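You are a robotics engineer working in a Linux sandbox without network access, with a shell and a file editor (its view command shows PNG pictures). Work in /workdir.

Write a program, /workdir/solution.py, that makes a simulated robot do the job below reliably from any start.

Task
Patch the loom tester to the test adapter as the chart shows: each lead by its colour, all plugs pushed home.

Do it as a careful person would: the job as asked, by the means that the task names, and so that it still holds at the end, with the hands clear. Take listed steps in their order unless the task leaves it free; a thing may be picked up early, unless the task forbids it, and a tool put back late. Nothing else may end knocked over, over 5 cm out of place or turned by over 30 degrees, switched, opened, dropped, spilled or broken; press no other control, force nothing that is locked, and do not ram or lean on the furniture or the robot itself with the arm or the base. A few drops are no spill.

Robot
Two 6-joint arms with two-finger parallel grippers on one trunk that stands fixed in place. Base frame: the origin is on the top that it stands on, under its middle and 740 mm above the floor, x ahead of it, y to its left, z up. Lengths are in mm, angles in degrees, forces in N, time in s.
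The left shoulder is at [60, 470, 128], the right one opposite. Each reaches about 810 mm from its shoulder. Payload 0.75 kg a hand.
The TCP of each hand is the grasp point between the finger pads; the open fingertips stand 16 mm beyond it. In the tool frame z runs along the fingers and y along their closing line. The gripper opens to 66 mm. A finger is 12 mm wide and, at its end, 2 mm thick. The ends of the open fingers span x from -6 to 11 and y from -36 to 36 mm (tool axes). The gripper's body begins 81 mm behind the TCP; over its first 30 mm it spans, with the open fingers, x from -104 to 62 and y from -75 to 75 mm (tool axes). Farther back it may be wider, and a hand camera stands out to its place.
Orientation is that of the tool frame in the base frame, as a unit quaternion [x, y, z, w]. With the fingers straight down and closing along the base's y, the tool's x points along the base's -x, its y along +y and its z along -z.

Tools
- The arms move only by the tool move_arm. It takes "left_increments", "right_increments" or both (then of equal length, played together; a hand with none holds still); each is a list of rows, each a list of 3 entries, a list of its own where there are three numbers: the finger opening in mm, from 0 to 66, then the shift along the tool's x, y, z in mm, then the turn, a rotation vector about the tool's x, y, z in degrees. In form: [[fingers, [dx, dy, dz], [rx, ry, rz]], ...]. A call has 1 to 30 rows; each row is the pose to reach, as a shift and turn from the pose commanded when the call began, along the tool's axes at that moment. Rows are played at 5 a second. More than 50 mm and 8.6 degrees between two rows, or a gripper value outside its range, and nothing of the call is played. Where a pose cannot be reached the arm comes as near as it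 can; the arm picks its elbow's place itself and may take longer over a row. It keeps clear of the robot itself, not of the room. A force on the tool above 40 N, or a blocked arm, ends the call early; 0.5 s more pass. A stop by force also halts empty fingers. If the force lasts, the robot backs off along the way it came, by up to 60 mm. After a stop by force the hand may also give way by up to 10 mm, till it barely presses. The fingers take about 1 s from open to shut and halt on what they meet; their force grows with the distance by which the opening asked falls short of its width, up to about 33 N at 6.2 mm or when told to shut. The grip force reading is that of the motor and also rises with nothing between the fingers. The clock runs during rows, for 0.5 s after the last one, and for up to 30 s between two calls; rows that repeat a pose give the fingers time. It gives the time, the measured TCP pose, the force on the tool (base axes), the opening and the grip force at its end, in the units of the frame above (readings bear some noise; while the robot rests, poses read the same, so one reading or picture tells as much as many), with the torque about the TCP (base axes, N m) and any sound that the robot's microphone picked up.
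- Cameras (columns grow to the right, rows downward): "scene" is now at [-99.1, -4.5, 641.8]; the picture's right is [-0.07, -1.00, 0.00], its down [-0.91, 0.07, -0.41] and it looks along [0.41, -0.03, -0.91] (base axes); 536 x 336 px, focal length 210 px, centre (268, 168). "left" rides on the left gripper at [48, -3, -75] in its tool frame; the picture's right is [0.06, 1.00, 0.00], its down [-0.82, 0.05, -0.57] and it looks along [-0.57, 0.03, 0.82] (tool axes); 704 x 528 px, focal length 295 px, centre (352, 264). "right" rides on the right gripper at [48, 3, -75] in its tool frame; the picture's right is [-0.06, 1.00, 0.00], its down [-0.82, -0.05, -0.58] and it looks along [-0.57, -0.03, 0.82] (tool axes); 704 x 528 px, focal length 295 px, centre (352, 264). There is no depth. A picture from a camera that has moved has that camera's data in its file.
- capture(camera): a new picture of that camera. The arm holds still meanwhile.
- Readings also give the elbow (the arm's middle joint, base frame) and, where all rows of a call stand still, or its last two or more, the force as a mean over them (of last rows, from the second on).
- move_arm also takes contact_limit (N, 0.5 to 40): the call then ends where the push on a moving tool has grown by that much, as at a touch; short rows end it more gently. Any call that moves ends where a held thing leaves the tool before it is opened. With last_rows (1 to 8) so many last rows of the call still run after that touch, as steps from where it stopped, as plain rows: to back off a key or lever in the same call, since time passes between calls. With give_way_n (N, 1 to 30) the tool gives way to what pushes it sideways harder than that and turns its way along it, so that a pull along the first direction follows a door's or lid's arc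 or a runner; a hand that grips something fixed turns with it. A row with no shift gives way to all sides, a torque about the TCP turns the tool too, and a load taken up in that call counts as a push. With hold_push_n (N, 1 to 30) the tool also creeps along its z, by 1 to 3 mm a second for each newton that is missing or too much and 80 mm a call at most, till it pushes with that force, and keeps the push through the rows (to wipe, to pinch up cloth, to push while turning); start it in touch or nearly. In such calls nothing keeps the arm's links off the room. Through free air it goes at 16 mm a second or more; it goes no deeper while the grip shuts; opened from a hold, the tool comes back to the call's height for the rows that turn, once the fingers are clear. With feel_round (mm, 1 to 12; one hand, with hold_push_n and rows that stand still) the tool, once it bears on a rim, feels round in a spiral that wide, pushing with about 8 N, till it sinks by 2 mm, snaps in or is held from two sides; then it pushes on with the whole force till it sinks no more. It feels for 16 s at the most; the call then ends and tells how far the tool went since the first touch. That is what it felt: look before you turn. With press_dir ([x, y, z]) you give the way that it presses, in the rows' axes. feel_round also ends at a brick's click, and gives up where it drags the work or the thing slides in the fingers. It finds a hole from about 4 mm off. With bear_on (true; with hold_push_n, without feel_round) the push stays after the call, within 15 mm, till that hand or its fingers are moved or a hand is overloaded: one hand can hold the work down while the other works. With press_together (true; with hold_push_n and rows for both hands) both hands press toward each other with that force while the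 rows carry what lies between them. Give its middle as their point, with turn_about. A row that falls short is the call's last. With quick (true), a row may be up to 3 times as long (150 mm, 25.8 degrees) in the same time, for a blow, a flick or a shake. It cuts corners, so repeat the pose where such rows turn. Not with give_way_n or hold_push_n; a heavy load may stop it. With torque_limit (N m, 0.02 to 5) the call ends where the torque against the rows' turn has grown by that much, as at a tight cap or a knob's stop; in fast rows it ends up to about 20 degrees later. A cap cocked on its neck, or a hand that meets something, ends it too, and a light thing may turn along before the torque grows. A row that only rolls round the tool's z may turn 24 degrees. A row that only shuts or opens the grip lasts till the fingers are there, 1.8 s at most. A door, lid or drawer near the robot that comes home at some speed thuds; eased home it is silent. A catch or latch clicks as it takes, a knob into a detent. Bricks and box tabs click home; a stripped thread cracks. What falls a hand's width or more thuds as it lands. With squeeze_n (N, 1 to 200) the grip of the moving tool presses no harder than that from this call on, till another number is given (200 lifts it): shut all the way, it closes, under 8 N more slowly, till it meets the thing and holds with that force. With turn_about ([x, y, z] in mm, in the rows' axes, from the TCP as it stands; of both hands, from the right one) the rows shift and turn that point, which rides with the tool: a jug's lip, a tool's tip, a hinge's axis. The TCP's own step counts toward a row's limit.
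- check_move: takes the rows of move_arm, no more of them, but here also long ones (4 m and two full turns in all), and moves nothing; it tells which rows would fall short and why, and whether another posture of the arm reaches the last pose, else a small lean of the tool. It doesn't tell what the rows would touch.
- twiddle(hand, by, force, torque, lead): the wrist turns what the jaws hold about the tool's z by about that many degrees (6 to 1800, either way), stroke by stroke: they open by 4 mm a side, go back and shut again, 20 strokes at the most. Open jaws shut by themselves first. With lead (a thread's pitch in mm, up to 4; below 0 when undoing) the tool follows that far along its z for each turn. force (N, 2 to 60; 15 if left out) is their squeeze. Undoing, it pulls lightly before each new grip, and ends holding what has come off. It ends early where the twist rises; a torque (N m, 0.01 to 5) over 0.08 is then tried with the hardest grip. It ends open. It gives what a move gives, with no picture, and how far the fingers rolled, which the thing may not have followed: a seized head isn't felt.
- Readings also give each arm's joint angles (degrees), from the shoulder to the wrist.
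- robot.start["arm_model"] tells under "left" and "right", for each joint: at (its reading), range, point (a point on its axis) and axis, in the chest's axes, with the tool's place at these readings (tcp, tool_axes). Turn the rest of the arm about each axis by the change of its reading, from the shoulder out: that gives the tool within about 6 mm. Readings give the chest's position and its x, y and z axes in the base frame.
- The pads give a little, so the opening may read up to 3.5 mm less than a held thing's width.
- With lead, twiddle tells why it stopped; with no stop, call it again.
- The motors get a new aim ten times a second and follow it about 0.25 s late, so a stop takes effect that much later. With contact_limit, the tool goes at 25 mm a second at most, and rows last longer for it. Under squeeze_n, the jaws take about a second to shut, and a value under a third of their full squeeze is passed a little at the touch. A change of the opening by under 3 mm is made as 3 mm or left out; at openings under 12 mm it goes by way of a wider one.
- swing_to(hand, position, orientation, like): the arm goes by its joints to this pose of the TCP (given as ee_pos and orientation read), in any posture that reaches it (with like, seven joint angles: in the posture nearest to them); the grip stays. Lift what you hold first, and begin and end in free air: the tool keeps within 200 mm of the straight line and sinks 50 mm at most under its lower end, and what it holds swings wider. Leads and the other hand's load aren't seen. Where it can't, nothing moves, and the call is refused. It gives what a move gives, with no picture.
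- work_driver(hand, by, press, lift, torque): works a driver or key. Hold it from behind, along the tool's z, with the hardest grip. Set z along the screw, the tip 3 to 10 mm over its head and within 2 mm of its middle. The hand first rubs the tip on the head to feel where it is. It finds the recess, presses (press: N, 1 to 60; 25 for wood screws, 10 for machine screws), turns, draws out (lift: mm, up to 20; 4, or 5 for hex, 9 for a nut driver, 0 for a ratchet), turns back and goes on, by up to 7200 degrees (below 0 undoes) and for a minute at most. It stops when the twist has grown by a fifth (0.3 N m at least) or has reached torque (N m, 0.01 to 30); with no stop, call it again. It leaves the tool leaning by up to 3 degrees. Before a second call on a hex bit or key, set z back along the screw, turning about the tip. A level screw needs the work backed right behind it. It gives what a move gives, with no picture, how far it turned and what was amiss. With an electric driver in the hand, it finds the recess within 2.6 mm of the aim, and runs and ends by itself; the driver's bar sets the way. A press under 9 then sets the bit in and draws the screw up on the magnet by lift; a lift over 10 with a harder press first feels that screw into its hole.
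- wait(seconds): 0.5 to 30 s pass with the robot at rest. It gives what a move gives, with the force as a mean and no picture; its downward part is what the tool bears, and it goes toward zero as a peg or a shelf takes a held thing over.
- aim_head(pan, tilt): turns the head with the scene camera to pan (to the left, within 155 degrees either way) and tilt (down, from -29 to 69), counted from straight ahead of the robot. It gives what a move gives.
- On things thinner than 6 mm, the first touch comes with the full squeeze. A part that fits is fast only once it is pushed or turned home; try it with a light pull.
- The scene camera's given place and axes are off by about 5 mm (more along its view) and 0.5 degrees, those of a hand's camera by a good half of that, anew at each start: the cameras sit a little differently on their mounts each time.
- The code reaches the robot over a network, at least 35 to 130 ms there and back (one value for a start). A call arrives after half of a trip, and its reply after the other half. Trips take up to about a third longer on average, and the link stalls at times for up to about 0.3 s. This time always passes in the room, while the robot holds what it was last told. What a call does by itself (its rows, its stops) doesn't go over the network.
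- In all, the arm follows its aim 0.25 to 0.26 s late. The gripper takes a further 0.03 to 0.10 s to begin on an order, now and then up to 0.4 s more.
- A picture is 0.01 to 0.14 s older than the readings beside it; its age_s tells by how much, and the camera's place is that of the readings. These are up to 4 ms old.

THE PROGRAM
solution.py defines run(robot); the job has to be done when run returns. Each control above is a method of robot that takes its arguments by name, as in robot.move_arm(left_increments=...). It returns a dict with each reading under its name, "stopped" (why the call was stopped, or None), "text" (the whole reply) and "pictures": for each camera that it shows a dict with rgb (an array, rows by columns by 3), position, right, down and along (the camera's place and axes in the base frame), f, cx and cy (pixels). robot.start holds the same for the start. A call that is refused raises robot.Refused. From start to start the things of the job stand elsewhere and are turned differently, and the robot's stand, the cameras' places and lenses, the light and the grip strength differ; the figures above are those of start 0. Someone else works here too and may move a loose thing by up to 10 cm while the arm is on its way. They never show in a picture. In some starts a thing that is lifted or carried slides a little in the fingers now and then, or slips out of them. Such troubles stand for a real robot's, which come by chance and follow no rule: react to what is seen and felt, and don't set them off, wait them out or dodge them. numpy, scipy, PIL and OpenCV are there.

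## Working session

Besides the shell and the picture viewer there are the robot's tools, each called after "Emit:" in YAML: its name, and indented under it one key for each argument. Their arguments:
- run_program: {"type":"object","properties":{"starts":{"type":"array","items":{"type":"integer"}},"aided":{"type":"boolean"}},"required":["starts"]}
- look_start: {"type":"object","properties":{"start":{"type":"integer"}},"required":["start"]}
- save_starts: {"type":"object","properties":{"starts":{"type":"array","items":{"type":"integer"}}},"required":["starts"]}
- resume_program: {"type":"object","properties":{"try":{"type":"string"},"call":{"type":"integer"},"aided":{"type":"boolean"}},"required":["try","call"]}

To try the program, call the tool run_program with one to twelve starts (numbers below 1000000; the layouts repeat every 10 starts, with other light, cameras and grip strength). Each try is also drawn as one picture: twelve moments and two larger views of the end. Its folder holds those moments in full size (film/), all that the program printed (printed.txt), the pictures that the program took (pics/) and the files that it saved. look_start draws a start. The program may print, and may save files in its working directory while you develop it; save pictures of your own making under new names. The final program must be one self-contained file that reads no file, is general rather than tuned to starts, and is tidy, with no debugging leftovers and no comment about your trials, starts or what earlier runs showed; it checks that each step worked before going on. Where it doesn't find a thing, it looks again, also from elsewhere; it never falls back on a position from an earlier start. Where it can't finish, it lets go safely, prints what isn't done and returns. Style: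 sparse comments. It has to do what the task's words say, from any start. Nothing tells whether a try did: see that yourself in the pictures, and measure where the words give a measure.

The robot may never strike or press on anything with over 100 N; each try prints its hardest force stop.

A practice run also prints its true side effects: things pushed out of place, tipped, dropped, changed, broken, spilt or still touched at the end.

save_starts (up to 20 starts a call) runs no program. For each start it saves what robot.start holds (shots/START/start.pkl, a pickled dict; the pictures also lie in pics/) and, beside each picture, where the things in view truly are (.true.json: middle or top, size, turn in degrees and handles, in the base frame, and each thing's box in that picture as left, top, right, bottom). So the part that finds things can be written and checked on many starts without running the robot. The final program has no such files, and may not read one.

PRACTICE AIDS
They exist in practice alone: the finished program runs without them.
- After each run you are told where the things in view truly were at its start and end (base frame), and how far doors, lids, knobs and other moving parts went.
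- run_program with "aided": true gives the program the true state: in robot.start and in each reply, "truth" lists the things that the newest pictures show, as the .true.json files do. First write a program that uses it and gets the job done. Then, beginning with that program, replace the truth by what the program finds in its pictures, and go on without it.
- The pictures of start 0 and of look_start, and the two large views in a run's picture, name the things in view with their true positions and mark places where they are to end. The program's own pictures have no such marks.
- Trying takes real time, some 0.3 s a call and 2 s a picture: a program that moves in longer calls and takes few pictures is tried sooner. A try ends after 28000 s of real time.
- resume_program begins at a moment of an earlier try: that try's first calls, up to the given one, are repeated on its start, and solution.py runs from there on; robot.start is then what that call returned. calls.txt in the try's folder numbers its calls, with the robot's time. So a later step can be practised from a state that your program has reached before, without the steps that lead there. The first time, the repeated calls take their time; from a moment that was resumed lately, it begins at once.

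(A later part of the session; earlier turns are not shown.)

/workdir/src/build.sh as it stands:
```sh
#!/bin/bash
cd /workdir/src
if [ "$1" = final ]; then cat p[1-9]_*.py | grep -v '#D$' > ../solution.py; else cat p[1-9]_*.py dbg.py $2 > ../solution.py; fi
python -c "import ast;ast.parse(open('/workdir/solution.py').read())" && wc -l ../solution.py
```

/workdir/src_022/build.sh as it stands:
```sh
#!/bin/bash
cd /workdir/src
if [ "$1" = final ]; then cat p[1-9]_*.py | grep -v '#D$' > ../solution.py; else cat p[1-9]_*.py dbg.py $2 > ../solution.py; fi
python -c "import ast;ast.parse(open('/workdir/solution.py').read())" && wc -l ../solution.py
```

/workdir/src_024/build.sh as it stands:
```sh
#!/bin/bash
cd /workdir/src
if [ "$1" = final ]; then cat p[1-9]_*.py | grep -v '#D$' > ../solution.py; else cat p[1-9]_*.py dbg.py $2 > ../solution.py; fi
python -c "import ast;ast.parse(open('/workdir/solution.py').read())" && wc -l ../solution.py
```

Emit:
run_program:
  starts: [120,121,122,123,124,125,126,127,128,129]

```text
start 120: the program ran to its end; ended at 610 s after 410 calls; force stops 0; side effects: none; picture: runs/026_start120/film.png
truly, at the start (base frame, mm): red patch lead middle [161.0, -136.0, 2.0]; red plug middle [208.0, -428.0, 7.0], turned 179.0 degrees; yellow patch lead middle [137.0, -54.0, 3.0]; yellow plug middle [129.0, -352.0, 6.0], turned -2.0 degrees; yellow plug middle [148.0, 245.0, 6.0], turned 178.0 degrees; green patch lead middle [187.0, -85.0, 4.0]; green plug middle [161.0, -382.0, 6.0], turned -9.0 degrees; green plug middle [207.0, 213.0, 7.0], turned 161.0 degrees; blue patch lead middle [313.0, -60.0, 2.0]; blue plug middle [320.0, -359.0, 7.0], turned 0.0 degrees; blue plug middle [306.0, 239.0, 7.0],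 turned -178.0 degrees; black patch lead middle [206.0, 58.0, 2.0]; black plug middle [248.0, -238.0, 7.0], turned -170.0 degrees; black plug middle [163.0, 354.0, 7.0], turned 8.0 degrees
truly, at the end (base frame, mm): red patch lead middle [228.0, -40.0, 15.0]; red plug middle [123.0, -260.0, 45.0], turned -93.0 degrees; red plug middle [123.0, 140.0, 45.0], turned -89.0 degrees; yellow patch lead middle [211.0, -18.0, 16.0]; yellow plug middle [123.0, -220.0, 45.0], turned 89.0 degrees; yellow plug middle [123.0, 220.0, 45.0], turned 90.0 degrees; green patch lead middle [240.0, -38.0, 16.0]; green plug middle [123.0, -180.0, 45.0], turned -89.0 degrees; green plug middle [123.0, 100.0, 45.0], turned 89.0 degrees; blue patch lead middle [243.0, 59.0, 23.0]; blue plug middle [123.0, -140.0, 45.0], turned -98.0 degrees; blue plug middle [123.0, 260.0, 45.0], turned 94.0 degrees; black patch lead middle [264.0, 43.0, 17.0]; black plug middle [123.0, -100.0, 45.0], turned -132.0 degrees; black plug middle [123.0, 180.0, 45.0], turned -90.0 degrees
Chart: A red 2, B yellow 4, C green 1, D blue 5, E black 3
All ten plugs are home.

start 121: the program ran to its end; ended at 679 s after 440 calls; force stops 0; side effects: none; picture: runs/026_start121/film.png
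truly, at the start (base frame, mm): red patch lead middle [277.0, -59.0, 2.0]; red plug middle [291.0, -358.0, 7.0], turned 2.0 degrees; red plug middle [263.0, 239.0, 7.0], turned -175.0 degrees; yellow patch lead middle [150.0, 48.0, 3.0]; yellow plug middle [173.0, 346.0, 6.0], turned 175.0 degrees; green patch lead middle [206.0, -142.0, 3.0]; green plug middle [199.0, -441.0, 6.0], turned 179.0 degrees; green plug middle [246.0, 152.0, 6.0], turned -18.0 degrees; blue patch lead middle [315.0, 87.0, 2.0]; blue plug middle [314.0, -212.0, 7.0], turned -1.0 degrees; blue plug middle [315.0, 386.0, 7.0], turned -180.0 degrees; black patch lead middle [186.0, -22.0, 2.0]; black plug middle [159.0, -320.0, 7.0], turned -25.0 degrees; black plug middle [214.0, 275.0, 7.0], turned -7.0 degrees
truly, at the end (base frame, mm): red patch lead middle [244.0, -59.0, 20.0]; red plug middle [123.0, -260.0, 45.0], turned 90.0 degrees; red plug middle [123.0, 140.0, 45.0], turned 90.0 degrees; yellow patch lead middle [222.0, -8.0, 17.0]; yellow plug middle [123.0, -220.0, 45.0], turned -91.0 degrees; yellow plug middle [123.0, 220.0, 45.0], turned -90.0 degrees; green patch lead middle [262.0, -42.0, 15.0]; green plug middle [123.0, -180.0, 45.0], turned 90.0 degrees; green plug middle [123.0, 100.0, 45.0], turned 89.0 degrees; blue patch lead middle [243.0, 61.0, 21.0]; blue plug middle [123.0, -140.0, 45.0], turned 89.0 degrees; blue plug middle [123.0, 260.0, 45.0], turned -85.0 degrees; black patch lead middle [222.0, 16.0, 15.0]; black plug middle [123.0, -100.0, 45.0], turned -91.0 degrees; black plug middle [123.0, 180.0, 45.0], turned 90.0 degrees
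Chart: A red 2, B yellow 4, C green 1, D blue 5, E black 3
All ten plugs are home.

start 122: the program ran to its end; ended at 625 s after 433 calls; force stops 0; side effects: none; picture: runs/026_start122/film.png
truly, at the start (base frame, mm): red patch lead middle [244.0, -39.0, 2.0]; red plug middle [243.0, -338.0, 7.0], turned 0.0 degrees; red plug middle [246.0, 260.0, 7.0], turned -178.0 degrees; yellow patch lead middle [124.0, 44.0, 3.0]; yellow plug middle [112.0, 343.0, 6.0], turned -178.0 degrees; green patch lead middle [194.0, -46.0, 2.0]; green plug middle [197.0, -345.0, 7.0], turned -4.0 degrees; green plug middle [192.0, 253.0, 7.0], turned 0.0 degrees; blue patch lead middle [309.0, 28.0, 2.0]; blue plug middle [310.0, -271.0, 7.0], turned -1.0 degrees; blue plug middle [309.0, 327.0, 7.0], turned -180.0 degrees; black patch lead middle [288.0, -73.0, 2.0]; black plug middle [293.0, -372.0, 7.0], turned -177.0 degrees; black plug middle [282.0, 226.0, 7.0], turned 1.0 degrees
truly, at the end (base frame, mm): red patch lead middle [241.0, -58.0, 18.0]; red plug middle [123.0, -260.0, 45.0], turned 86.0 degrees; red plug middle [123.0, 140.0, 45.0], turned 87.0 degrees; yellow patch lead middle [220.0, 9.0, 17.0]; yellow plug middle [123.0, -220.0, 45.0], turned -88.0 degrees; yellow plug middle [123.0, 220.0, 45.0], turned 84.0 degrees; green patch lead middle [254.0, -10.0, 19.0]; green plug middle [123.0, -180.0, 45.0], turned 92.0 degrees; green plug middle [123.0, 100.0, 45.0], turned -89.0 degrees; blue patch lead middle [243.0, 49.0, 20.0]; blue plug middle [123.0, -140.0, 45.0], turned 119.0 degrees; blue plug middle [123.0, 260.0, 45.0], turned 89.0 degrees; black patch lead middle [264.0, 25.0, 16.0]; black plug middle [123.0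, -100.0, 45.0], turned -93.0 degrees; black plug middle [123.0, 180.0, 45.0], turned 88.0 degrees
Chart: A red 2, B yellow 4, C green 1, D blue 5, E black 3
All ten plugs are home.

start 123: the program ran to its end; ended at 716 s after 443 calls; force stops 0; side effects: none; picture: runs/026_start123/film.png
truly, at the start (base frame, mm): red patch lead middle [266.0, -63.0, 3.0]; red plug middle [248.0, -362.0, 6.0], turned 176.0 degrees; red plug middle [287.0, 235.0, 7.0], turned 1.0 degrees; yellow patch lead middle [142.0, -38.0, 4.0]; yellow plug middle [132.0, -333.0, 6.0], turned -4.0 degrees; yellow plug middle [155.0, 256.0, 6.0], turned -176.0 degrees; green patch lead middle [191.0, -124.0, 3.0]; green plug middle [210.0, -415.0, 6.0], turned -168.0 degrees; blue patch lead middle [292.0, 24.0, 2.0]; blue plug middle [321.0, -273.0, 7.0], turned 5.0 degrees; blue plug middle [261.0, 322.0, 7.0], turned -175.0 degrees; black patch lead middle [175.0, 127.0, 3.0]; black plug middle [198.0, 420.0, 7.0], turned 4.0 degrees
truly, at the end (base frame, mm): red patch lead middle [241.0, -58.0, 17.0]; red plug middle [123.0, -260.0, 45.0], turned 91.0 degrees; red plug middle [123.0, 140.0, 45.0], turned 89.0 degrees; yellow patch lead middle [226.0, 7.0, 20.0]; yellow plug middle [123.0, -220.0, 45.0], turned 90.0 degrees; yellow plug middle [123.0, 220.0, 45.0], turned 91.0 degrees; green patch lead middle [216.0, -31.0, 18.0]; green plug middle [123.0, -180.0, 45.0], turned -88.0 degrees; green plug middle [123.0, 100.0, 45.0], turned 89.0 degrees; blue patch lead middle [242.0, 56.0, 20.0]; blue plug middle [123.0, -140.0, 45.0], turned -91.0 degrees; blue plug middle [123.0, 260.0, 46.0], turned 95.0 degrees; black patch lead middle [229.0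, 39.0, 18.0]; black plug middle [123.0, -100.0, 45.0], turned -91.0 degrees; black plug middle [123.0, 180.0, 45.0], turned -89.0 degrees
Chart: A red 2, B yellow 4, C green 1, D blue 5, E black 3
All ten plugs are home.

start 124: the program ran to its end; ended at 709 s after 484 calls; force stops 0; side effects: none; picture: runs/026_start124/film.png
truly, at the start (base frame, mm): red patch lead middle [248.0, -151.0, 2.0]; red plug middle [225.0, -449.0, 7.0], turned -4.0 degrees; red plug middle [271.0, 148.0, 7.0], turned -7.0 degrees; yellow patch lead middle [158.0, 70.0, 3.0]; yellow plug middle [159.0, -228.0, 6.0], turned 0.0 degrees; yellow plug middle [153.0, 369.0, 6.0], turned -178.0 degrees; green patch lead middle [185.0, -55.0, 4.0]; green plug middle [174.0, -350.0, 6.0], turned -177.0 degrees; green plug middle [206.0, 240.0, 6.0], turned 3.0 degrees; blue patch lead middle [311.0, 67.0, 2.0]; blue plug middle [308.0, -232.0, 7.0], turned -2.0 degrees; blue plug middle [315.0, 366.0, 7.0], turned 179.0 degrees; black patch lead middle [188.0, -62.0, 4.0]; black plug middle [223.0, -359.0, 6.0], turned -175.0 degrees
truly, at the end (base frame, mm): red patch lead middle [241.0, -50.0, 17.0]; red plug middle [123.0, -260.0, 45.0], turned 91.0 degrees; red plug middle [126.0, 140.0, 45.0], turned -93.0 degrees; yellow patch lead middle [224.0, -1.0, 19.0]; yellow plug middle [123.0, -220.0, 45.0], turned 92.0 degrees; yellow plug middle [123.0, 220.0, 45.0], turned -89.0 degrees; green patch lead middle [262.0, -27.0, 17.0]; green plug middle [123.0, -180.0, 45.0], turned 92.0 degrees; green plug middle [123.0, 100.0, 45.0], turned -88.0 degrees; blue patch lead middle [185.0, 59.0, 36.0]; blue plug middle [123.0, -140.0, 45.0], turned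 91.0 degrees; blue plug middle [123.0, 259.0, 45.0], turned 89.0 degrees; black patch lead middle [250.0, 2.0, 17.0]; black plug middle [123.0, -100.0, 45.0], turned 92.0 degrees; black plug middle [123.0, 180.0, 45.0], turned -86.0 degrees
Chart: A red 2, B yellow 4, C green 1, D blue 5, E black 3
All ten plugs are home.

start 125: the program ran to its end; ended at 1286 s after 844 calls; force stops 8, the hardest at 40 N; side effects: none; picture: runs/026_start125/film.png
truly, at the start (base frame, mm): red patch lead middle [254.0, -86.0, 3.0]; red plug middle [258.0, -384.0, 6.0], turned 177.0 degrees; red plug middle [300.0, 204.0, 7.0], turned -19.0 degrees; yellow patch lead middle [121.0, -24.0, 3.0]; green patch lead middle [168.0, -46.0, 2.0]; green plug middle [150.0, -345.0, 7.0], turned 177.0 degrees; green plug middle [186.0, 252.0, 7.0], turned -4.0 degrees; blue patch lead middle [287.0, 73.0, 2.0]; blue plug middle [292.0, -224.0, 7.0], turned 178.0 degrees; blue plug middle [274.0, 371.0, 7.0], turned -179.0 degrees; black patch lead middle [148.0, 58.0, 3.0]; black plug middle [148.0, -241.0, 6.0], turned 0.0 degrees; black plug middle [157.0, 356.0, 6.0], turned 177.0 degrees
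truly, at the end (base frame, mm): red patch lead middle [237.0, -55.0, 17.0]; red plug middle [123.0, -260.0, 45.0], turned 92.0 degrees; red plug middle [123.0, 140.0, 45.0], turned -89.0 degrees; yellow patch lead middle [226.0, -1.0, 20.0]; yellow plug middle [123.0, -220.0, 45.0], turned 93.0 degrees; yellow plug middle [123.0, 220.0, 45.0], turned -89.0 degrees; green patch lead middle [198.0, -31.0, 21.0]; green plug middle [123.0, -179.0, 45.0], turned -89.0 degrees; green plug middle [123.0, 100.0, 45.0], turned -88.0 degrees; blue patch lead middle [242.0, 54.0, 19.0]; blue plug middle [126.0, -140.0, 45.0], turned -88.0 degrees; blue plug middle [123.0, 260.0, 45.0], turned -89.0 degrees; black patch lead middle [249.0, 27.0, 18.0]; black plug middle [123.0, -100.0, 45.0], turned 91.0 degrees; black plug middle [123.0, 180.0, 45.0], turned -89.0 degrees
Chart: A red 2, B yellow 4, C green 1, D blue 5, E black 3
black plug, left side: the left arm was stopped in row 6 (left hand): the held thing left the tool; the commanded pose is now the measured one
blue plug, right side: the plug sits badly in the fingers
blue plug, right side: it does not go home
blue plug, right side: it does not go home
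blue plug, right side: the right arm does not get to its place
blue plug, right side: it does not go home
Not plugged in: blue (right box)

start 126: the program ran to its end; ended at 650 s after 427 calls; force stops 0; side effects: none; picture: runs/026_start126/film.png
truly, at the start (base frame, mm): red patch lead middle [262.0, -65.0, 2.0]; red plug middle [260.0, -364.0, 7.0], turned -1.0 degrees; red plug middle [264.0, 234.0, 7.0], turned -179.0 degrees; yellow patch lead middle [151.0, 75.0, 3.0]; yellow plug middle [141.0, -222.0, 6.0], turned 0.0 degrees; yellow plug middle [156.0, 371.0, 6.0], turned -179.0 degrees; green patch lead middle [169.0, -108.0, 3.0]; green plug middle [217.0, -402.0, 6.0], turned 8.0 degrees; blue patch lead middle [313.0, 8.0, 2.0]; blue plug middle [322.0, -291.0, 7.0], turned 1.0 degrees; blue plug middle [304.0, 306.0, 7.0], turned -178.0 degrees; black patch lead middle [280.0, 28.0, 2.0]; black plug middle [288.0, -271.0, 7.0], turned -176.0 degrees; black plug middle [271.0, 327.0, 7.0], turned 1.0 degrees
truly, at the end (base frame, mm): red patch lead middle [239.0, -57.0, 17.0]; red plug middle [123.0, -260.0, 45.0], turned 87.0 degrees; red plug middle [123.0, 140.0, 45.0], turned -89.0 degrees; yellow patch lead middle [222.0, 2.0, 17.0]; yellow plug middle [123.0, -220.0, 45.0], turned 90.0 degrees; yellow plug middle [123.0, 220.0, 45.0], turned -89.0 degrees; green patch lead middle [265.0, -33.0, 17.0]; green plug middle [123.0, -180.0, 45.0], turned 92.0 degrees; green plug middle [123.0, 100.0, 45.0], turned 90.0 degrees; blue patch lead middle [244.0, 60.0, 24.0]; blue plug middle [123.0, -140.0, 45.0], turned 91.0 degrees; blue plug middle [123.0, 260.0, 45.0], turned 91.0 degrees; black patch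 lead middle [266.0, 46.0, 18.0]; black plug middle [123.0, -100.0, 45.0], turned 91.0 degrees; black plug middle [123.0, 180.0, 45.0], turned 89.0 degrees
Chart: A red 2, B yellow 4, C green 1, D blue 5, E black 3
All ten plugs are home.

start 127: the program ran to its end; ended at 639 s after 408 calls; force stops 0; side effects: none; picture: runs/026_start127/film.png
truly, at the start (base frame, mm): red patch lead middle [256.0, -59.0, 3.0]; red plug middle [240.0, -358.0, 6.0], turned -2.0 degrees; red plug middle [264.0, 239.0, 6.0], turned 177.0 degrees; yellow patch lead middle [125.0, -32.0, 3.0]; green patch lead middle [247.0, -72.0, 2.0]; green plug middle [285.0, -366.0, 6.0], turned -180.0 degrees; green plug middle [237.0, 223.0, 7.0], turned -10.0 degrees; blue patch lead middle [303.0, 18.0, 2.0]; blue plug middle [312.0, -280.0, 7.0], turned -180.0 degrees; blue plug middle [293.0, 317.0, 7.0], turned -177.0 degrees; black patch lead middle [196.0, 83.0, 4.0]; black plug middle [295.0, -177.0, 8.0], turned -148.0 degrees; black plug middle [214.0, 376.0, 6.0], turned -8.0 degrees
truly, at the end (base frame, mm): red patch lead middle [242.0, -59.0, 19.0]; red plug middle [123.0, -260.0, 45.0], turned 90.0 degrees; red plug middle [123.0, 140.0, 45.0], turned 89.0 degrees; yellow patch lead middle [218.0, 0.0, 17.0]; yellow plug middle [123.0, -220.0, 45.0], turned -90.0 degrees; yellow plug middle [123.0, 220.0, 45.0], turned -90.0 degrees; green patch lead middle [261.0, -52.0, 17.0]; green plug middle [123.0, -180.0, 45.0], turned 91.0 degrees; green plug middle [123.0, 100.0, 45.0], turned 89.0 degrees; blue patch lead middle [244.0, 60.0, 23.0]; blue plug middle [123.0, -140.0, 45.0], turned 92.0 degrees; blue plug middle [123.0, 260.0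, 45.0], turned 91.0 degrees; black patch lead middle [260.0, 59.0, 16.0]; black plug middle [123.0, 180.0, 45.0], turned 89.0 degrees
Chart: A red 2, B yellow 4, C green 1, D blue 5, E black 3
All ten plugs are home.

start 128: the program ran to its end; ended at 784 s after 512 calls; force stops 0; side effects: none; picture: runs/026_start128/film.png
truly, at the start (base frame, mm): red patch lead middle [137.0, -71.0, 2.0]; red plug middle [158.0, -370.0, 7.0], turned 4.0 degrees; yellow patch lead middle [140.0, -22.0, 3.0]; yellow plug middle [153.0, 273.0, 6.0], turned 6.0 degrees; green patch lead middle [208.0, -91.0, 3.0]; green plug middle [224.0, -390.0, 7.0], turned -175.0 degrees; green plug middle [179.0, 205.0, 7.0], turned 33.0 degrees; blue patch lead middle [187.0, 129.0, 3.0]; blue plug middle [228.0, 425.0, 7.0], turned 176.0 degrees; black patch lead middle [181.0, 1.0, 3.0]; black plug middle [164.0, -297.0, 7.0], turned -4.0 degrees; black plug middle [196.0, 300.0, 7.0], turned -180.0 degrees
truly, at the end (base frame, mm): red patch lead middle [234.0, -48.0, 21.0]; red plug middle [123.0, -260.0, 45.0], turned -90.0 degrees; red plug middle [123.0, 140.0, 45.0], turned -90.0 degrees; yellow patch lead middle [221.0, -8.0, 19.0]; yellow plug middle [123.0, -220.0, 45.0], turned -90.0 degrees; yellow plug middle [123.0, 220.0, 45.0], turned -90.0 degrees; green patch lead middle [241.0, -24.0, 20.0]; green plug middle [123.0, -180.0, 45.0], turned 90.0 degrees; green plug middle [123.0, 100.0, 45.0], turned -89.0 degrees; blue patch lead middle [242.0, 60.0, 18.0]; blue plug middle [123.0, -140.0, 45.0], turned 88.0 degrees; blue plug middle [123.0, 260.0, 45.0], turned 89.0 degrees; black patch lead middle [256.0, 38.0, 18.0]; black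 plug middle [123.0, -100.0, 45.0], turned -91.0 degrees; black plug middle [123.0, 180.0, 45.0], turned 90.0 degrees
Chart: A red 2, B yellow 4, C green 1, D blue 5, E black 3
All ten plugs are home.

start 129: the program ran to its end; ended at 734 s after 516 calls; force stops 0; side effects: none; picture: runs/026_start129/film.png
truly, at the start (base frame, mm): red patch lead middle [213.0, -107.0, 4.0]; red plug middle [162.0, -379.0, 7.0], turned -170.0 degrees; red plug middle [211.0, 150.0, 7.0], turned 36.0 degrees; yellow patch lead middle [138.0, -19.0, 3.0]; yellow plug middle [141.0, -318.0, 6.0], turned 2.0 degrees; green patch lead middle [189.0, 26.0, 2.0]; green plug middle [176.0, -271.0, 7.0], turned 170.0 degrees; green plug middle [194.0, 325.0, 7.0], turned -2.0 degrees; blue patch lead middle [286.0, -28.0, 2.0]; blue plug middle [287.0, -327.0, 7.0], turned -1.0 degrees; blue plug middle [285.0, 271.0, 7.0], turned -179.0 degrees; black patch lead middle [259.0, 49.0, 2.0]; black plug middle [243.0, -249.0, 7.0], turned -179.0 degrees; black plug middle [276.0, 348.0, 7.0], turned -3.0 degrees
truly, at the end (base frame, mm): red patch lead middle [225.0, -62.0, 15.0]; red plug middle [123.0, -260.0, 45.0], turned -95.0 degrees; red plug middle [123.0, 140.0, 45.0], turned -88.0 degrees; yellow patch lead middle [214.0, 8.0, 16.0]; yellow plug middle [123.0, -220.0, 45.0], turned -91.0 degrees; yellow plug middle [123.0, 220.0, 45.0], turned -90.0 degrees; green patch lead middle [193.0, 15.0, 24.0]; green plug middle [123.0, -180.0, 45.0], turned 93.0 degrees; green plug middle [123.0, 100.0, 45.0], turned 88.0 degrees; blue patch lead middle [240.0, 49.0, 20.0]; blue plug middle [123.0, -140.0, 45.0], turned -91.0 degrees; blue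 plug middle [123.0, 260.0, 45.0], turned 90.0 degrees; black patch lead middle [266.0, 41.0, 15.0]; black plug middle [123.0, -100.0, 45.0], turned 158.0 degrees; black plug middle [123.0, 180.0, 45.0], turned 89.0 degrees
Chart: A red 2, B yellow 4, C green 1, D blue 5, E black 3
red plug, right side: the right arm was stopped in row 6 (right hand): the held thing left the tool; the commanded pose is now the measured one
yellow plug, left side: the left arm was stopped in row 2 (left hand): the held thing left the tool; the commanded pose is now the measured one
All ten plugs are home.
```

```bash
cd /workdir; ls runs/026_start124/pics/*.png | tail -14; ls runs/026_start125/pics/*.png | tail -30; head -c 600 runs/026_start124/calls.txt
```

```text
runs/026_start124/pics/457_right.png
runs/026_start124/pics/467_right.png
runs/026_start124/pics/482_right.png
runs/026_start124/pics/486_left.png
runs/026_start124/pics/488_left.png
runs/026_start124/pics/516_left.png
runs/026_start124/pics/518_left.png
runs/026_start124/pics/520_left.png
runs/026_start124/pics/522_left.png
runs/026_start124/pics/525_right.png
runs/026_start124/pics/527_right.png
runs/026_start124/pics/529_right.png
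runs/026_start124/pics/531_right.png
runs/026_start124/pics/533_right.png
runs/026_start125/pics/661_right.png
runs/026_start125/pics/663_right.png
runs/026_start125/pics/682_right.png
runs/026_start125/pics/705_right.png
runs/026_start125/pics/730_right.png
runs/026_start125/pics/735_right.png
runs/026_start125/pics/740_left.png
runs/026_start125/pics/742_left.png
runs/026_start125/pics/744_left.png
runs/026_start125/pics/746_left.png
runs/026_start125/pics/748_left.png
runs/026_start125/pics/751_right.png
runs/026_start125/pics/753_right.png
runs/026_start125/pics/755_right.png
runs/026_start125/pics/757_right.png
runs/026_start125/pics/780_right.png
runs/026_start125/pics/796_right.png
runs/026_start125/pics/802_left.png
runs/026_start125/pics/804_left.png
runs/026_start125/pics/806_left.png
runs/026_start125/pics/808_left.png
runs/026_start125/pics/810_left.png
runs/026_start125/pics/813_right.png
runs/026_start125/pics/815_right.png
runs/026_start125/pics/817_right.png
runs/026_start125/pics/819_right.png
runs/026_start125/pics/845_right.png
runs/026_start125/pics/870_right.png
runs/026_start125/pics/897_right.png
runs/026_start125/pics/902_right.png
1 1.7 s swing_to
2 3.2 s swing_to
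3 5.4 s swing_to
4 6.3 s move_arm
5 6.4 s capture
6 8.7 s swing_to
7 11.0 s move_arm
8 11.1 s capture
9 13.8 s move_arm
10 13.8 s capture
11 19.1 s move_arm
12 19.2 s capture
13 22.0 s move_arm
14 22.0 s capture
15 24.4 s move_arm
16 24.5 s capture
17 30.2 s move_arm
18 30.2 s capture
19 43.2 s move_arm
20 45.5 s move_arm
21 45.7 s capture
22 48.5 s move_arm
23 48.6 s capture
24 53.8 s move_arm
25 53.9 s capture
26 56.6 s move_arm
27 56.7 s capture
28 59.4 s move_arm
29 59.4 s capture
30 65.3 s move_arm
31 65.3 s capture
32 79.1 s move_arm
33 81.3 s move_arm
3
```

View /workdir/runs/026_start125/film.png

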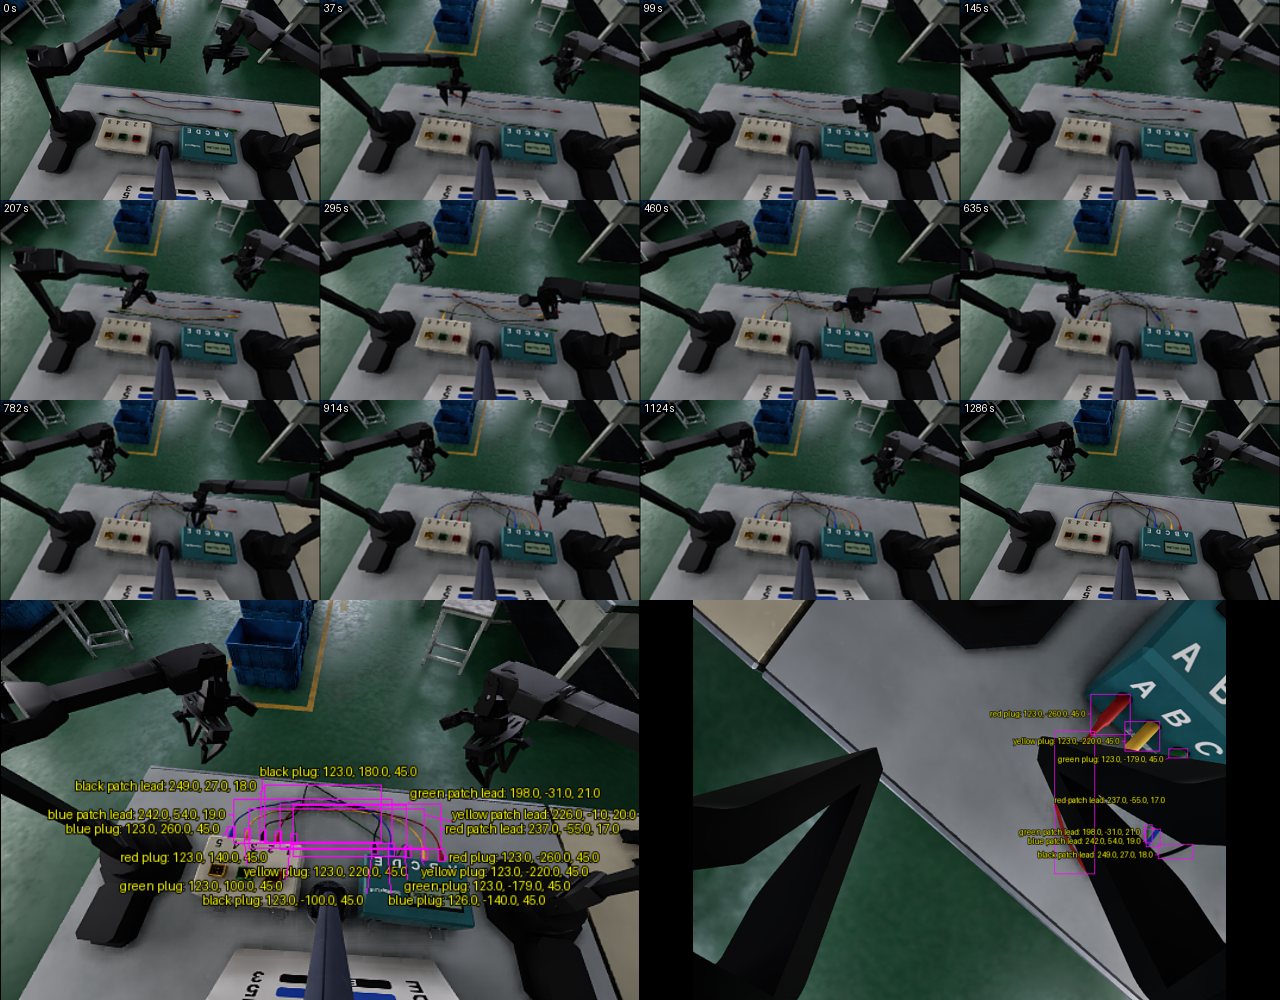

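```bash
cd /workdir; python - <<'E'
from PIL import Image
fs=['026_start124/pics/488_left','026_start124/pics/516_left','026_start124/pics/518_left','026_start125/pics/757_right','026_start125/pics/780_right','026_start125/pics/897_right']
M=Image.new('RGB',(3*480,2*420))
for i,f in enumerate(fs):
    M.paste(Image.open(f'runs/{f}.png').crop((232,60,472,270)).resize((480,420),Image.LANCZOS),(i%3*480,i//3*420))
M.save('/tmp/m.png')
E
sed -n 436,470p runs/026_start124/calls.txt | tr '\n' ';'; echo; ls runs/026_start124/pics/*.png | sed 's/.*\///;s/.png//' | tr '\n' ' '
```

```text
436 643.0 s move_arm;437 645.4 s move_arm;438 645.4 s capture;439 647.2 s move_arm;440 647.3 s capture;441 649.1 s move_arm;442 650.7 s move_arm;443 651.6 s move_arm;444 652.6 s move_arm;445 653.6 s move_arm;446 654.5 s move_arm;447 655.9 s move_arm;448 656.9 s move_arm;449 657.8 s move_arm;450 658.8 s move_arm;451 659.7 s move_arm;452 661.1 s move_arm;453 662.0 s move_arm;454 663.4 s move_arm;455 666.0 s move_arm;456 668.5 s move_arm;457 671.1 s move_arm;458 673.7 s move_arm;459 676.2 s move_arm;460 678.8 s move_arm;461 681.3 s move_arm;462 682.3 s move_arm;463 683.5 s move_arm;464 685.2 s move_arm;465 686.2 s move_arm;466 686.2 s capture;467 688.0 s move_arm;468 688.1 s capture;469 690.0 s move_arm;470 690.1 s capture;
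000_left 000_right 000_scene 006_left 010_left 012_left 015_left 017_left 020_left 023_left 027_right 030_right 033_right 035_right 038_right 041_right 045_left 057_left 070_left 088_left 092_right 098_right 108_right 127_right 130_right 136_right 150_left 159_left 173_left 190_left 193_right 202_right 212_right 226_right 229_left 237_left 250_left 267_left 270_right 276_right 287_right 304_right 306_right 312_right 322_right 339_right 343_left 348_left 362_left 379_left 381_left 391_left 402_left 422_left 448_left 451_right 457_right 467_right 482_right 486_left 488_left 516_left 518_left 520_left 522_left 525_right 527_right 529_right 531_right 533_right 
```

View /tmp/m.png

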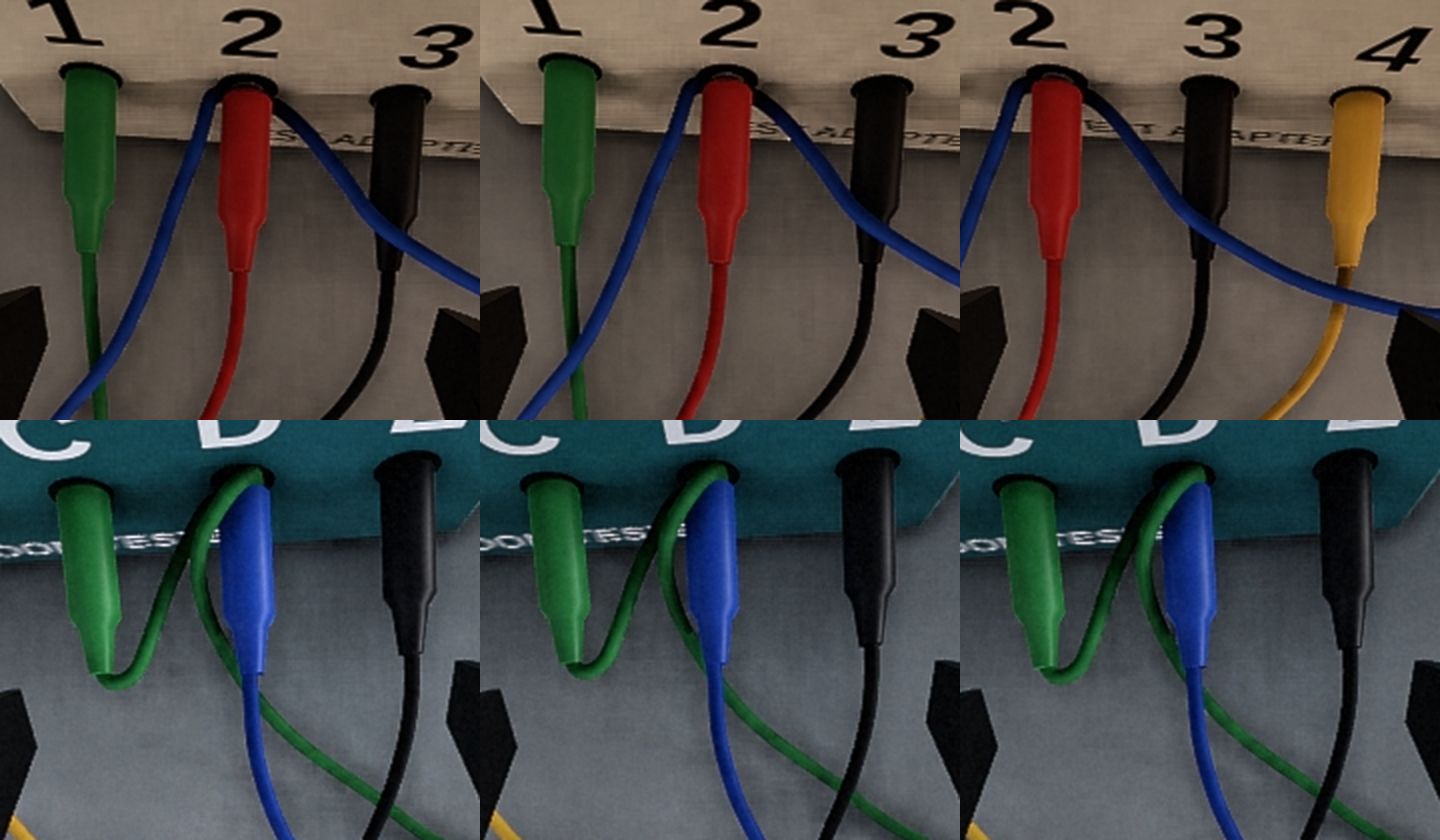

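```bash
cd /workdir; ls runs/026_start125/pics/*.png | sed 's/.*\///;s/.png//' | tr '\n' ' '; python - <<'E'
from PIL import Image, ImageDraw
fs=['026_start124/pics/381_left','026_start124/pics/391_left','026_start124/pics/402_left','026_start124/pics/422_left']
M=Image.new('RGB',(2*704,2*528))
for i,f in enumerate(fs):
    im=Image.open(f'runs/{f}.png').convert('RGB'); ImageDraw.Draw(im).text((5,5),f,fill=(255,255,0)); M.paste(im,(i%2*704,i//2*528))
M.save('/tmp/m.png')
E
```

```text
000_left 000_right 000_scene 006_left 010_left 012_left 015_left 017_left 020_left 023_left 025_left 031_right 034_right 037_right 039_right 042_right 045_right 047_right 053_right 063_right 078_left 086_left 101_left 103_left 106_left 109_right 117_right 132_left 134_left 142_left 153_left 172_left 175_left 181_left 192_left 207_left 211_right 217_right 229_right 245_right 248_left 263_left 273_left 292_left 295_right 301_right 313_right 329_right 331_right 337_right 348_right 363_right 365_right 371_right 382_right 392_left 400_left 409_left 426_left 428_left 433_left 443_left 454_left 464_left 482_left 485_right 487_right 492_right 503_right 524_right 552_right 579_right 601_right 606_right 612_right 622_right 641_right 645_left 647_left 649_left 651_left 653_left 657_right 659_right 661_right 663_right 682_right 705_right 730_right 735_right 740_left 742_left 744_left 746_left 748_left 751_right 753_right 755_right 757_right 780_right 796_right 802_left 804_left 806_left 808_left 810_left 813_right 815_right 817_right 819_right 845_right 870_right 897_right 902_right 
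```

View /tmp/m.png

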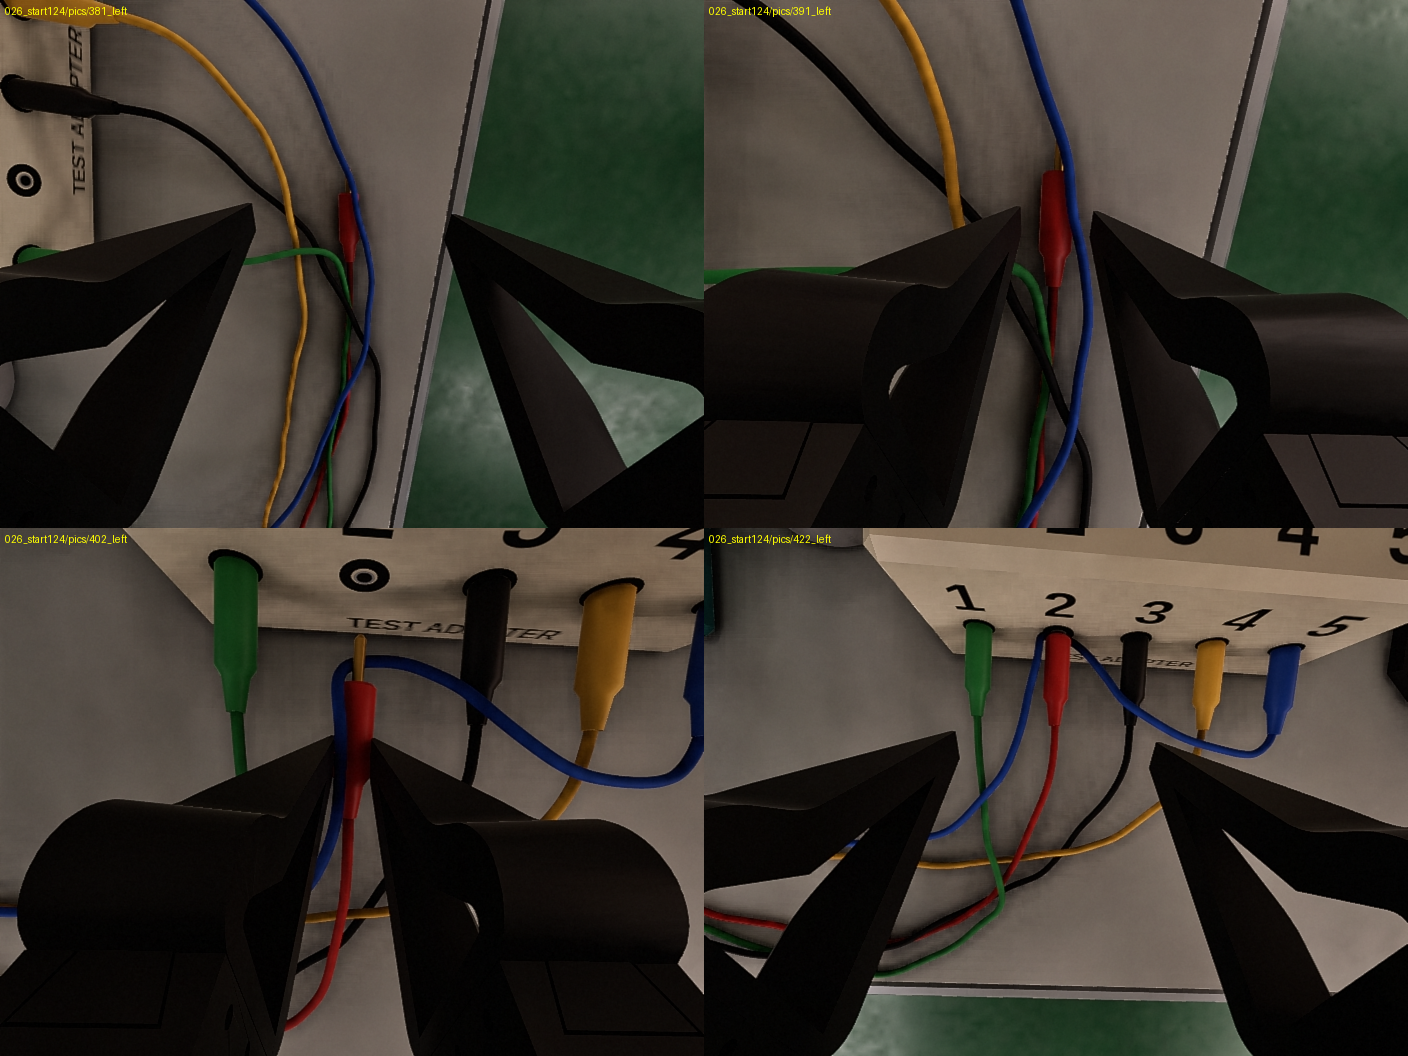

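```bash
cd /workdir; cat > dev/m4.py <<'E'
import sys
from PIL import Image, ImageDraw
r=sys.argv[1]; fs=sys.argv[2:]; import glob
W,H=528,396; n=3 if len(fs)>4 else 2
M=Image.new('RGB',(n*W,(len(fs)+n-1)//n*H))
for i,f in enumerate(fs):
    p=glob.glob(f'/workdir/runs/{r}/pics/{int(f):03d}_*.png')[0]
    im=Image.open(p).convert('RGB').resize((W,H),Image.LANCZOS); ImageDraw.Draw(im).text((5,5),f,fill=(255,255,0)); M.paste(im,(i%n*W,i//n*H))
M.save('/tmp/m.png')
E
python dev/m4.py 026_start125 365 371 382 487 492 503
```

```text
(no output)
```

View /tmp/m.png

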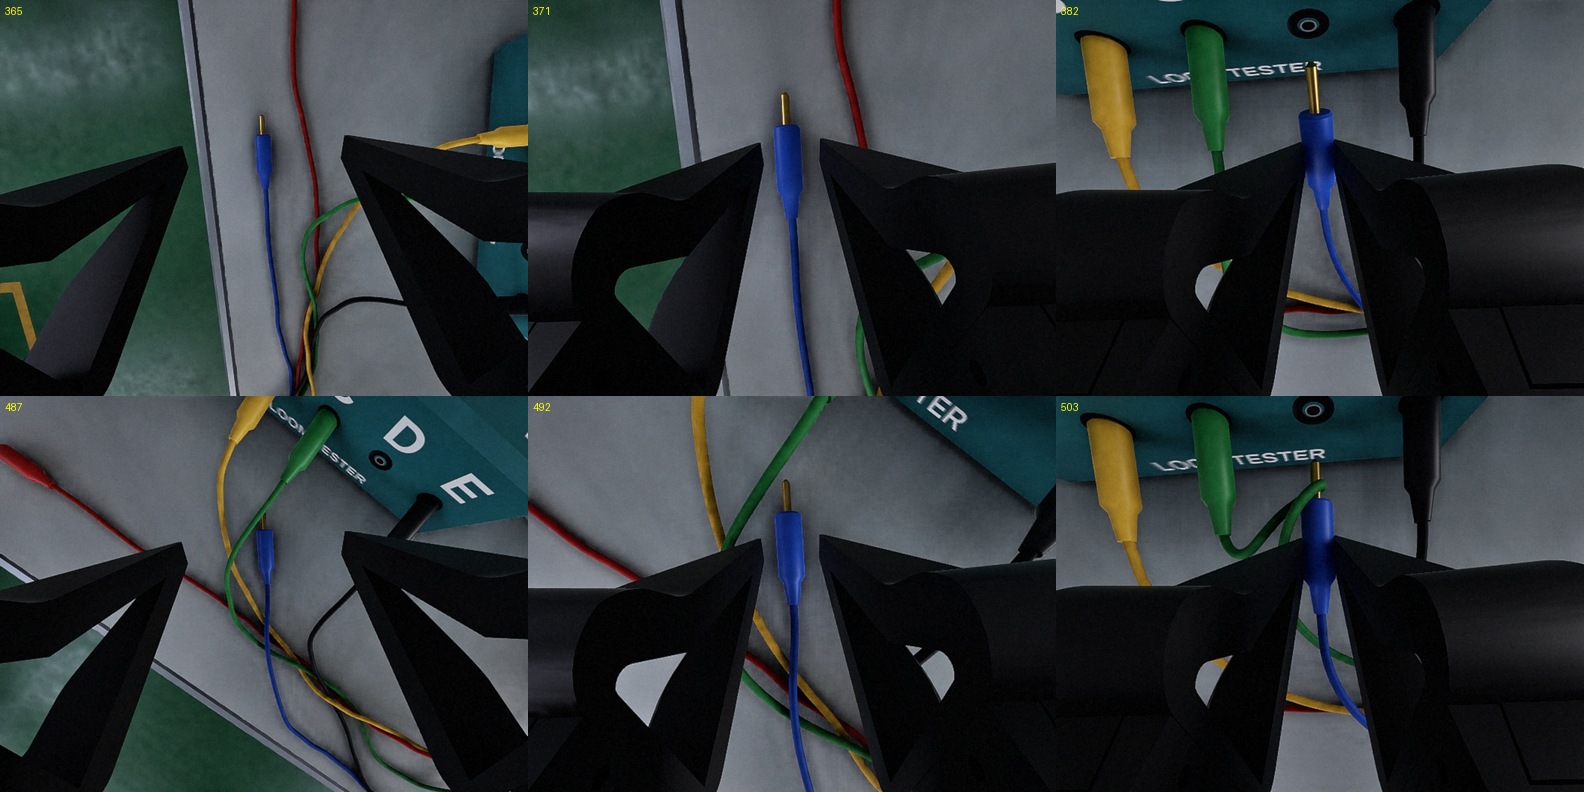

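```bash
cd /workdir; python dev/dig.py 022 023 024 | grep -o "[0-9]*:[LR][a-z]*[^|]*again[^|]*" | head -30; cd src; ./build.sh
```

```text
1482 ../solution.py
```

Emit:
run_program:
  starts: [124,125]
  aided: true

```text
start 124: the program ran to its end; ended at 716 s after 486 calls; force stops 2, the hardest at 40 N; side effects: none; picture: runs/027_start124/film.png
truly, at the start (base frame, mm): red patch lead middle [248.0, -151.0, 2.0]; red plug middle [225.0, -449.0, 7.0], turned -4.0 degrees; red plug middle [271.0, 148.0, 7.0], turned -7.0 degrees; yellow patch lead middle [158.0, 70.0, 3.0]; yellow plug middle [159.0, -228.0, 6.0], turned 0.0 degrees; yellow plug middle [153.0, 369.0, 6.0], turned -178.0 degrees; green patch lead middle [185.0, -55.0, 4.0]; green plug middle [174.0, -350.0, 6.0], turned -177.0 degrees; green plug middle [206.0, 240.0, 6.0], turned 3.0 degrees; blue patch lead middle [311.0, 67.0, 2.0]; blue plug middle [308.0, -232.0, 7.0], turned -2.0 degrees; blue plug middle [315.0, 366.0, 7.0], turned 179.0 degrees; black patch lead middle [188.0, -62.0, 4.0]; black plug middle [223.0, -359.0, 6.0], turned -175.0 degrees
truly, at the end (base frame, mm): red patch lead middle [228.0, -45.0, 16.0]; red plug middle [123.0, -260.0, 45.0], turned -90.0 degrees; red plug middle [123.0, 140.0, 45.0], turned -90.0 degrees; yellow patch lead middle [225.0, -6.0, 17.0]; yellow plug middle [123.0, -220.0, 45.0], turned -91.0 degrees; yellow plug middle [123.0, 220.0, 45.0], turned -89.0 degrees; green patch lead middle [241.0, -12.0, 18.0]; green plug middle [123.0, -180.0, 45.0], turned 91.0 degrees; green plug middle [123.0, 100.0, 45.0], turned -89.0 degrees; blue patch lead middle [227.0, 87.0, 27.0]; blue plug middle [123.0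, -140.0, 45.0], turned 91.0 degrees; blue plug middle [123.0, 260.0, 45.0], turned 89.0 degrees; black patch lead middle [255.0, 7.0, 16.0]; black plug middle [123.0, -100.0, 45.0], turned 92.0 degrees; black plug middle [123.0, 180.0, 45.0], turned -89.0 degrees

start 125: the program ran to its end; ended at 803 s after 511 calls; force stops 0; side effects: none; picture: runs/027_start125/film.png
truly, at the start (base frame, mm): red patch lead middle [254.0, -86.0, 3.0]; red plug middle [258.0, -384.0, 6.0], turned 177.0 degrees; red plug middle [300.0, 204.0, 7.0], turned -19.0 degrees; yellow patch lead middle [121.0, -24.0, 3.0]; green patch lead middle [168.0, -46.0, 2.0]; green plug middle [150.0, -345.0, 7.0], turned 177.0 degrees; green plug middle [186.0, 252.0, 7.0], turned -4.0 degrees; blue patch lead middle [287.0, 73.0, 2.0]; blue plug middle [292.0, -224.0, 7.0], turned 178.0 degrees; blue plug middle [274.0, 371.0, 7.0], turned -179.0 degrees; black patch lead middle [148.0, 58.0, 3.0]; black plug middle [148.0, -241.0, 6.0], turned 0.0 degrees; black plug middle [157.0, 356.0, 6.0], turned 177.0 degrees
truly, at the end (base frame, mm): red patch lead middle [242.0, -60.0, 19.0]; red plug middle [123.0, -260.0, 45.0], turned -93.0 degrees; red plug middle [123.0, 140.0, 45.0], turned 90.0 degrees; yellow patch lead middle [227.0, 1.0, 16.0]; yellow plug middle [123.0, -220.0, 45.0], turned 91.0 degrees; yellow plug middle [123.0, 220.0, 45.0], turned -89.0 degrees; green patch lead middle [241.0, -16.0, 18.0]; green plug middle [123.0, -180.0, 45.0], turned -92.0 degrees; green plug middle [123.0, 100.0, 45.0], turned -89.0 degrees; blue patch lead middle [242.0, 63.0, 21.0]; blue plug middle [123.0, -140.0, 45.0], turned -96.0 degrees; blue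 plug middle [123.0, 260.0, 45.0], turned 89.0 degrees; black patch lead middle [242.0, 1.0, 17.0]; black plug middle [123.0, -100.0, 45.0], turned -90.0 degrees; black plug middle [123.0, 180.0, 45.0], turned -89.0 degrees
```

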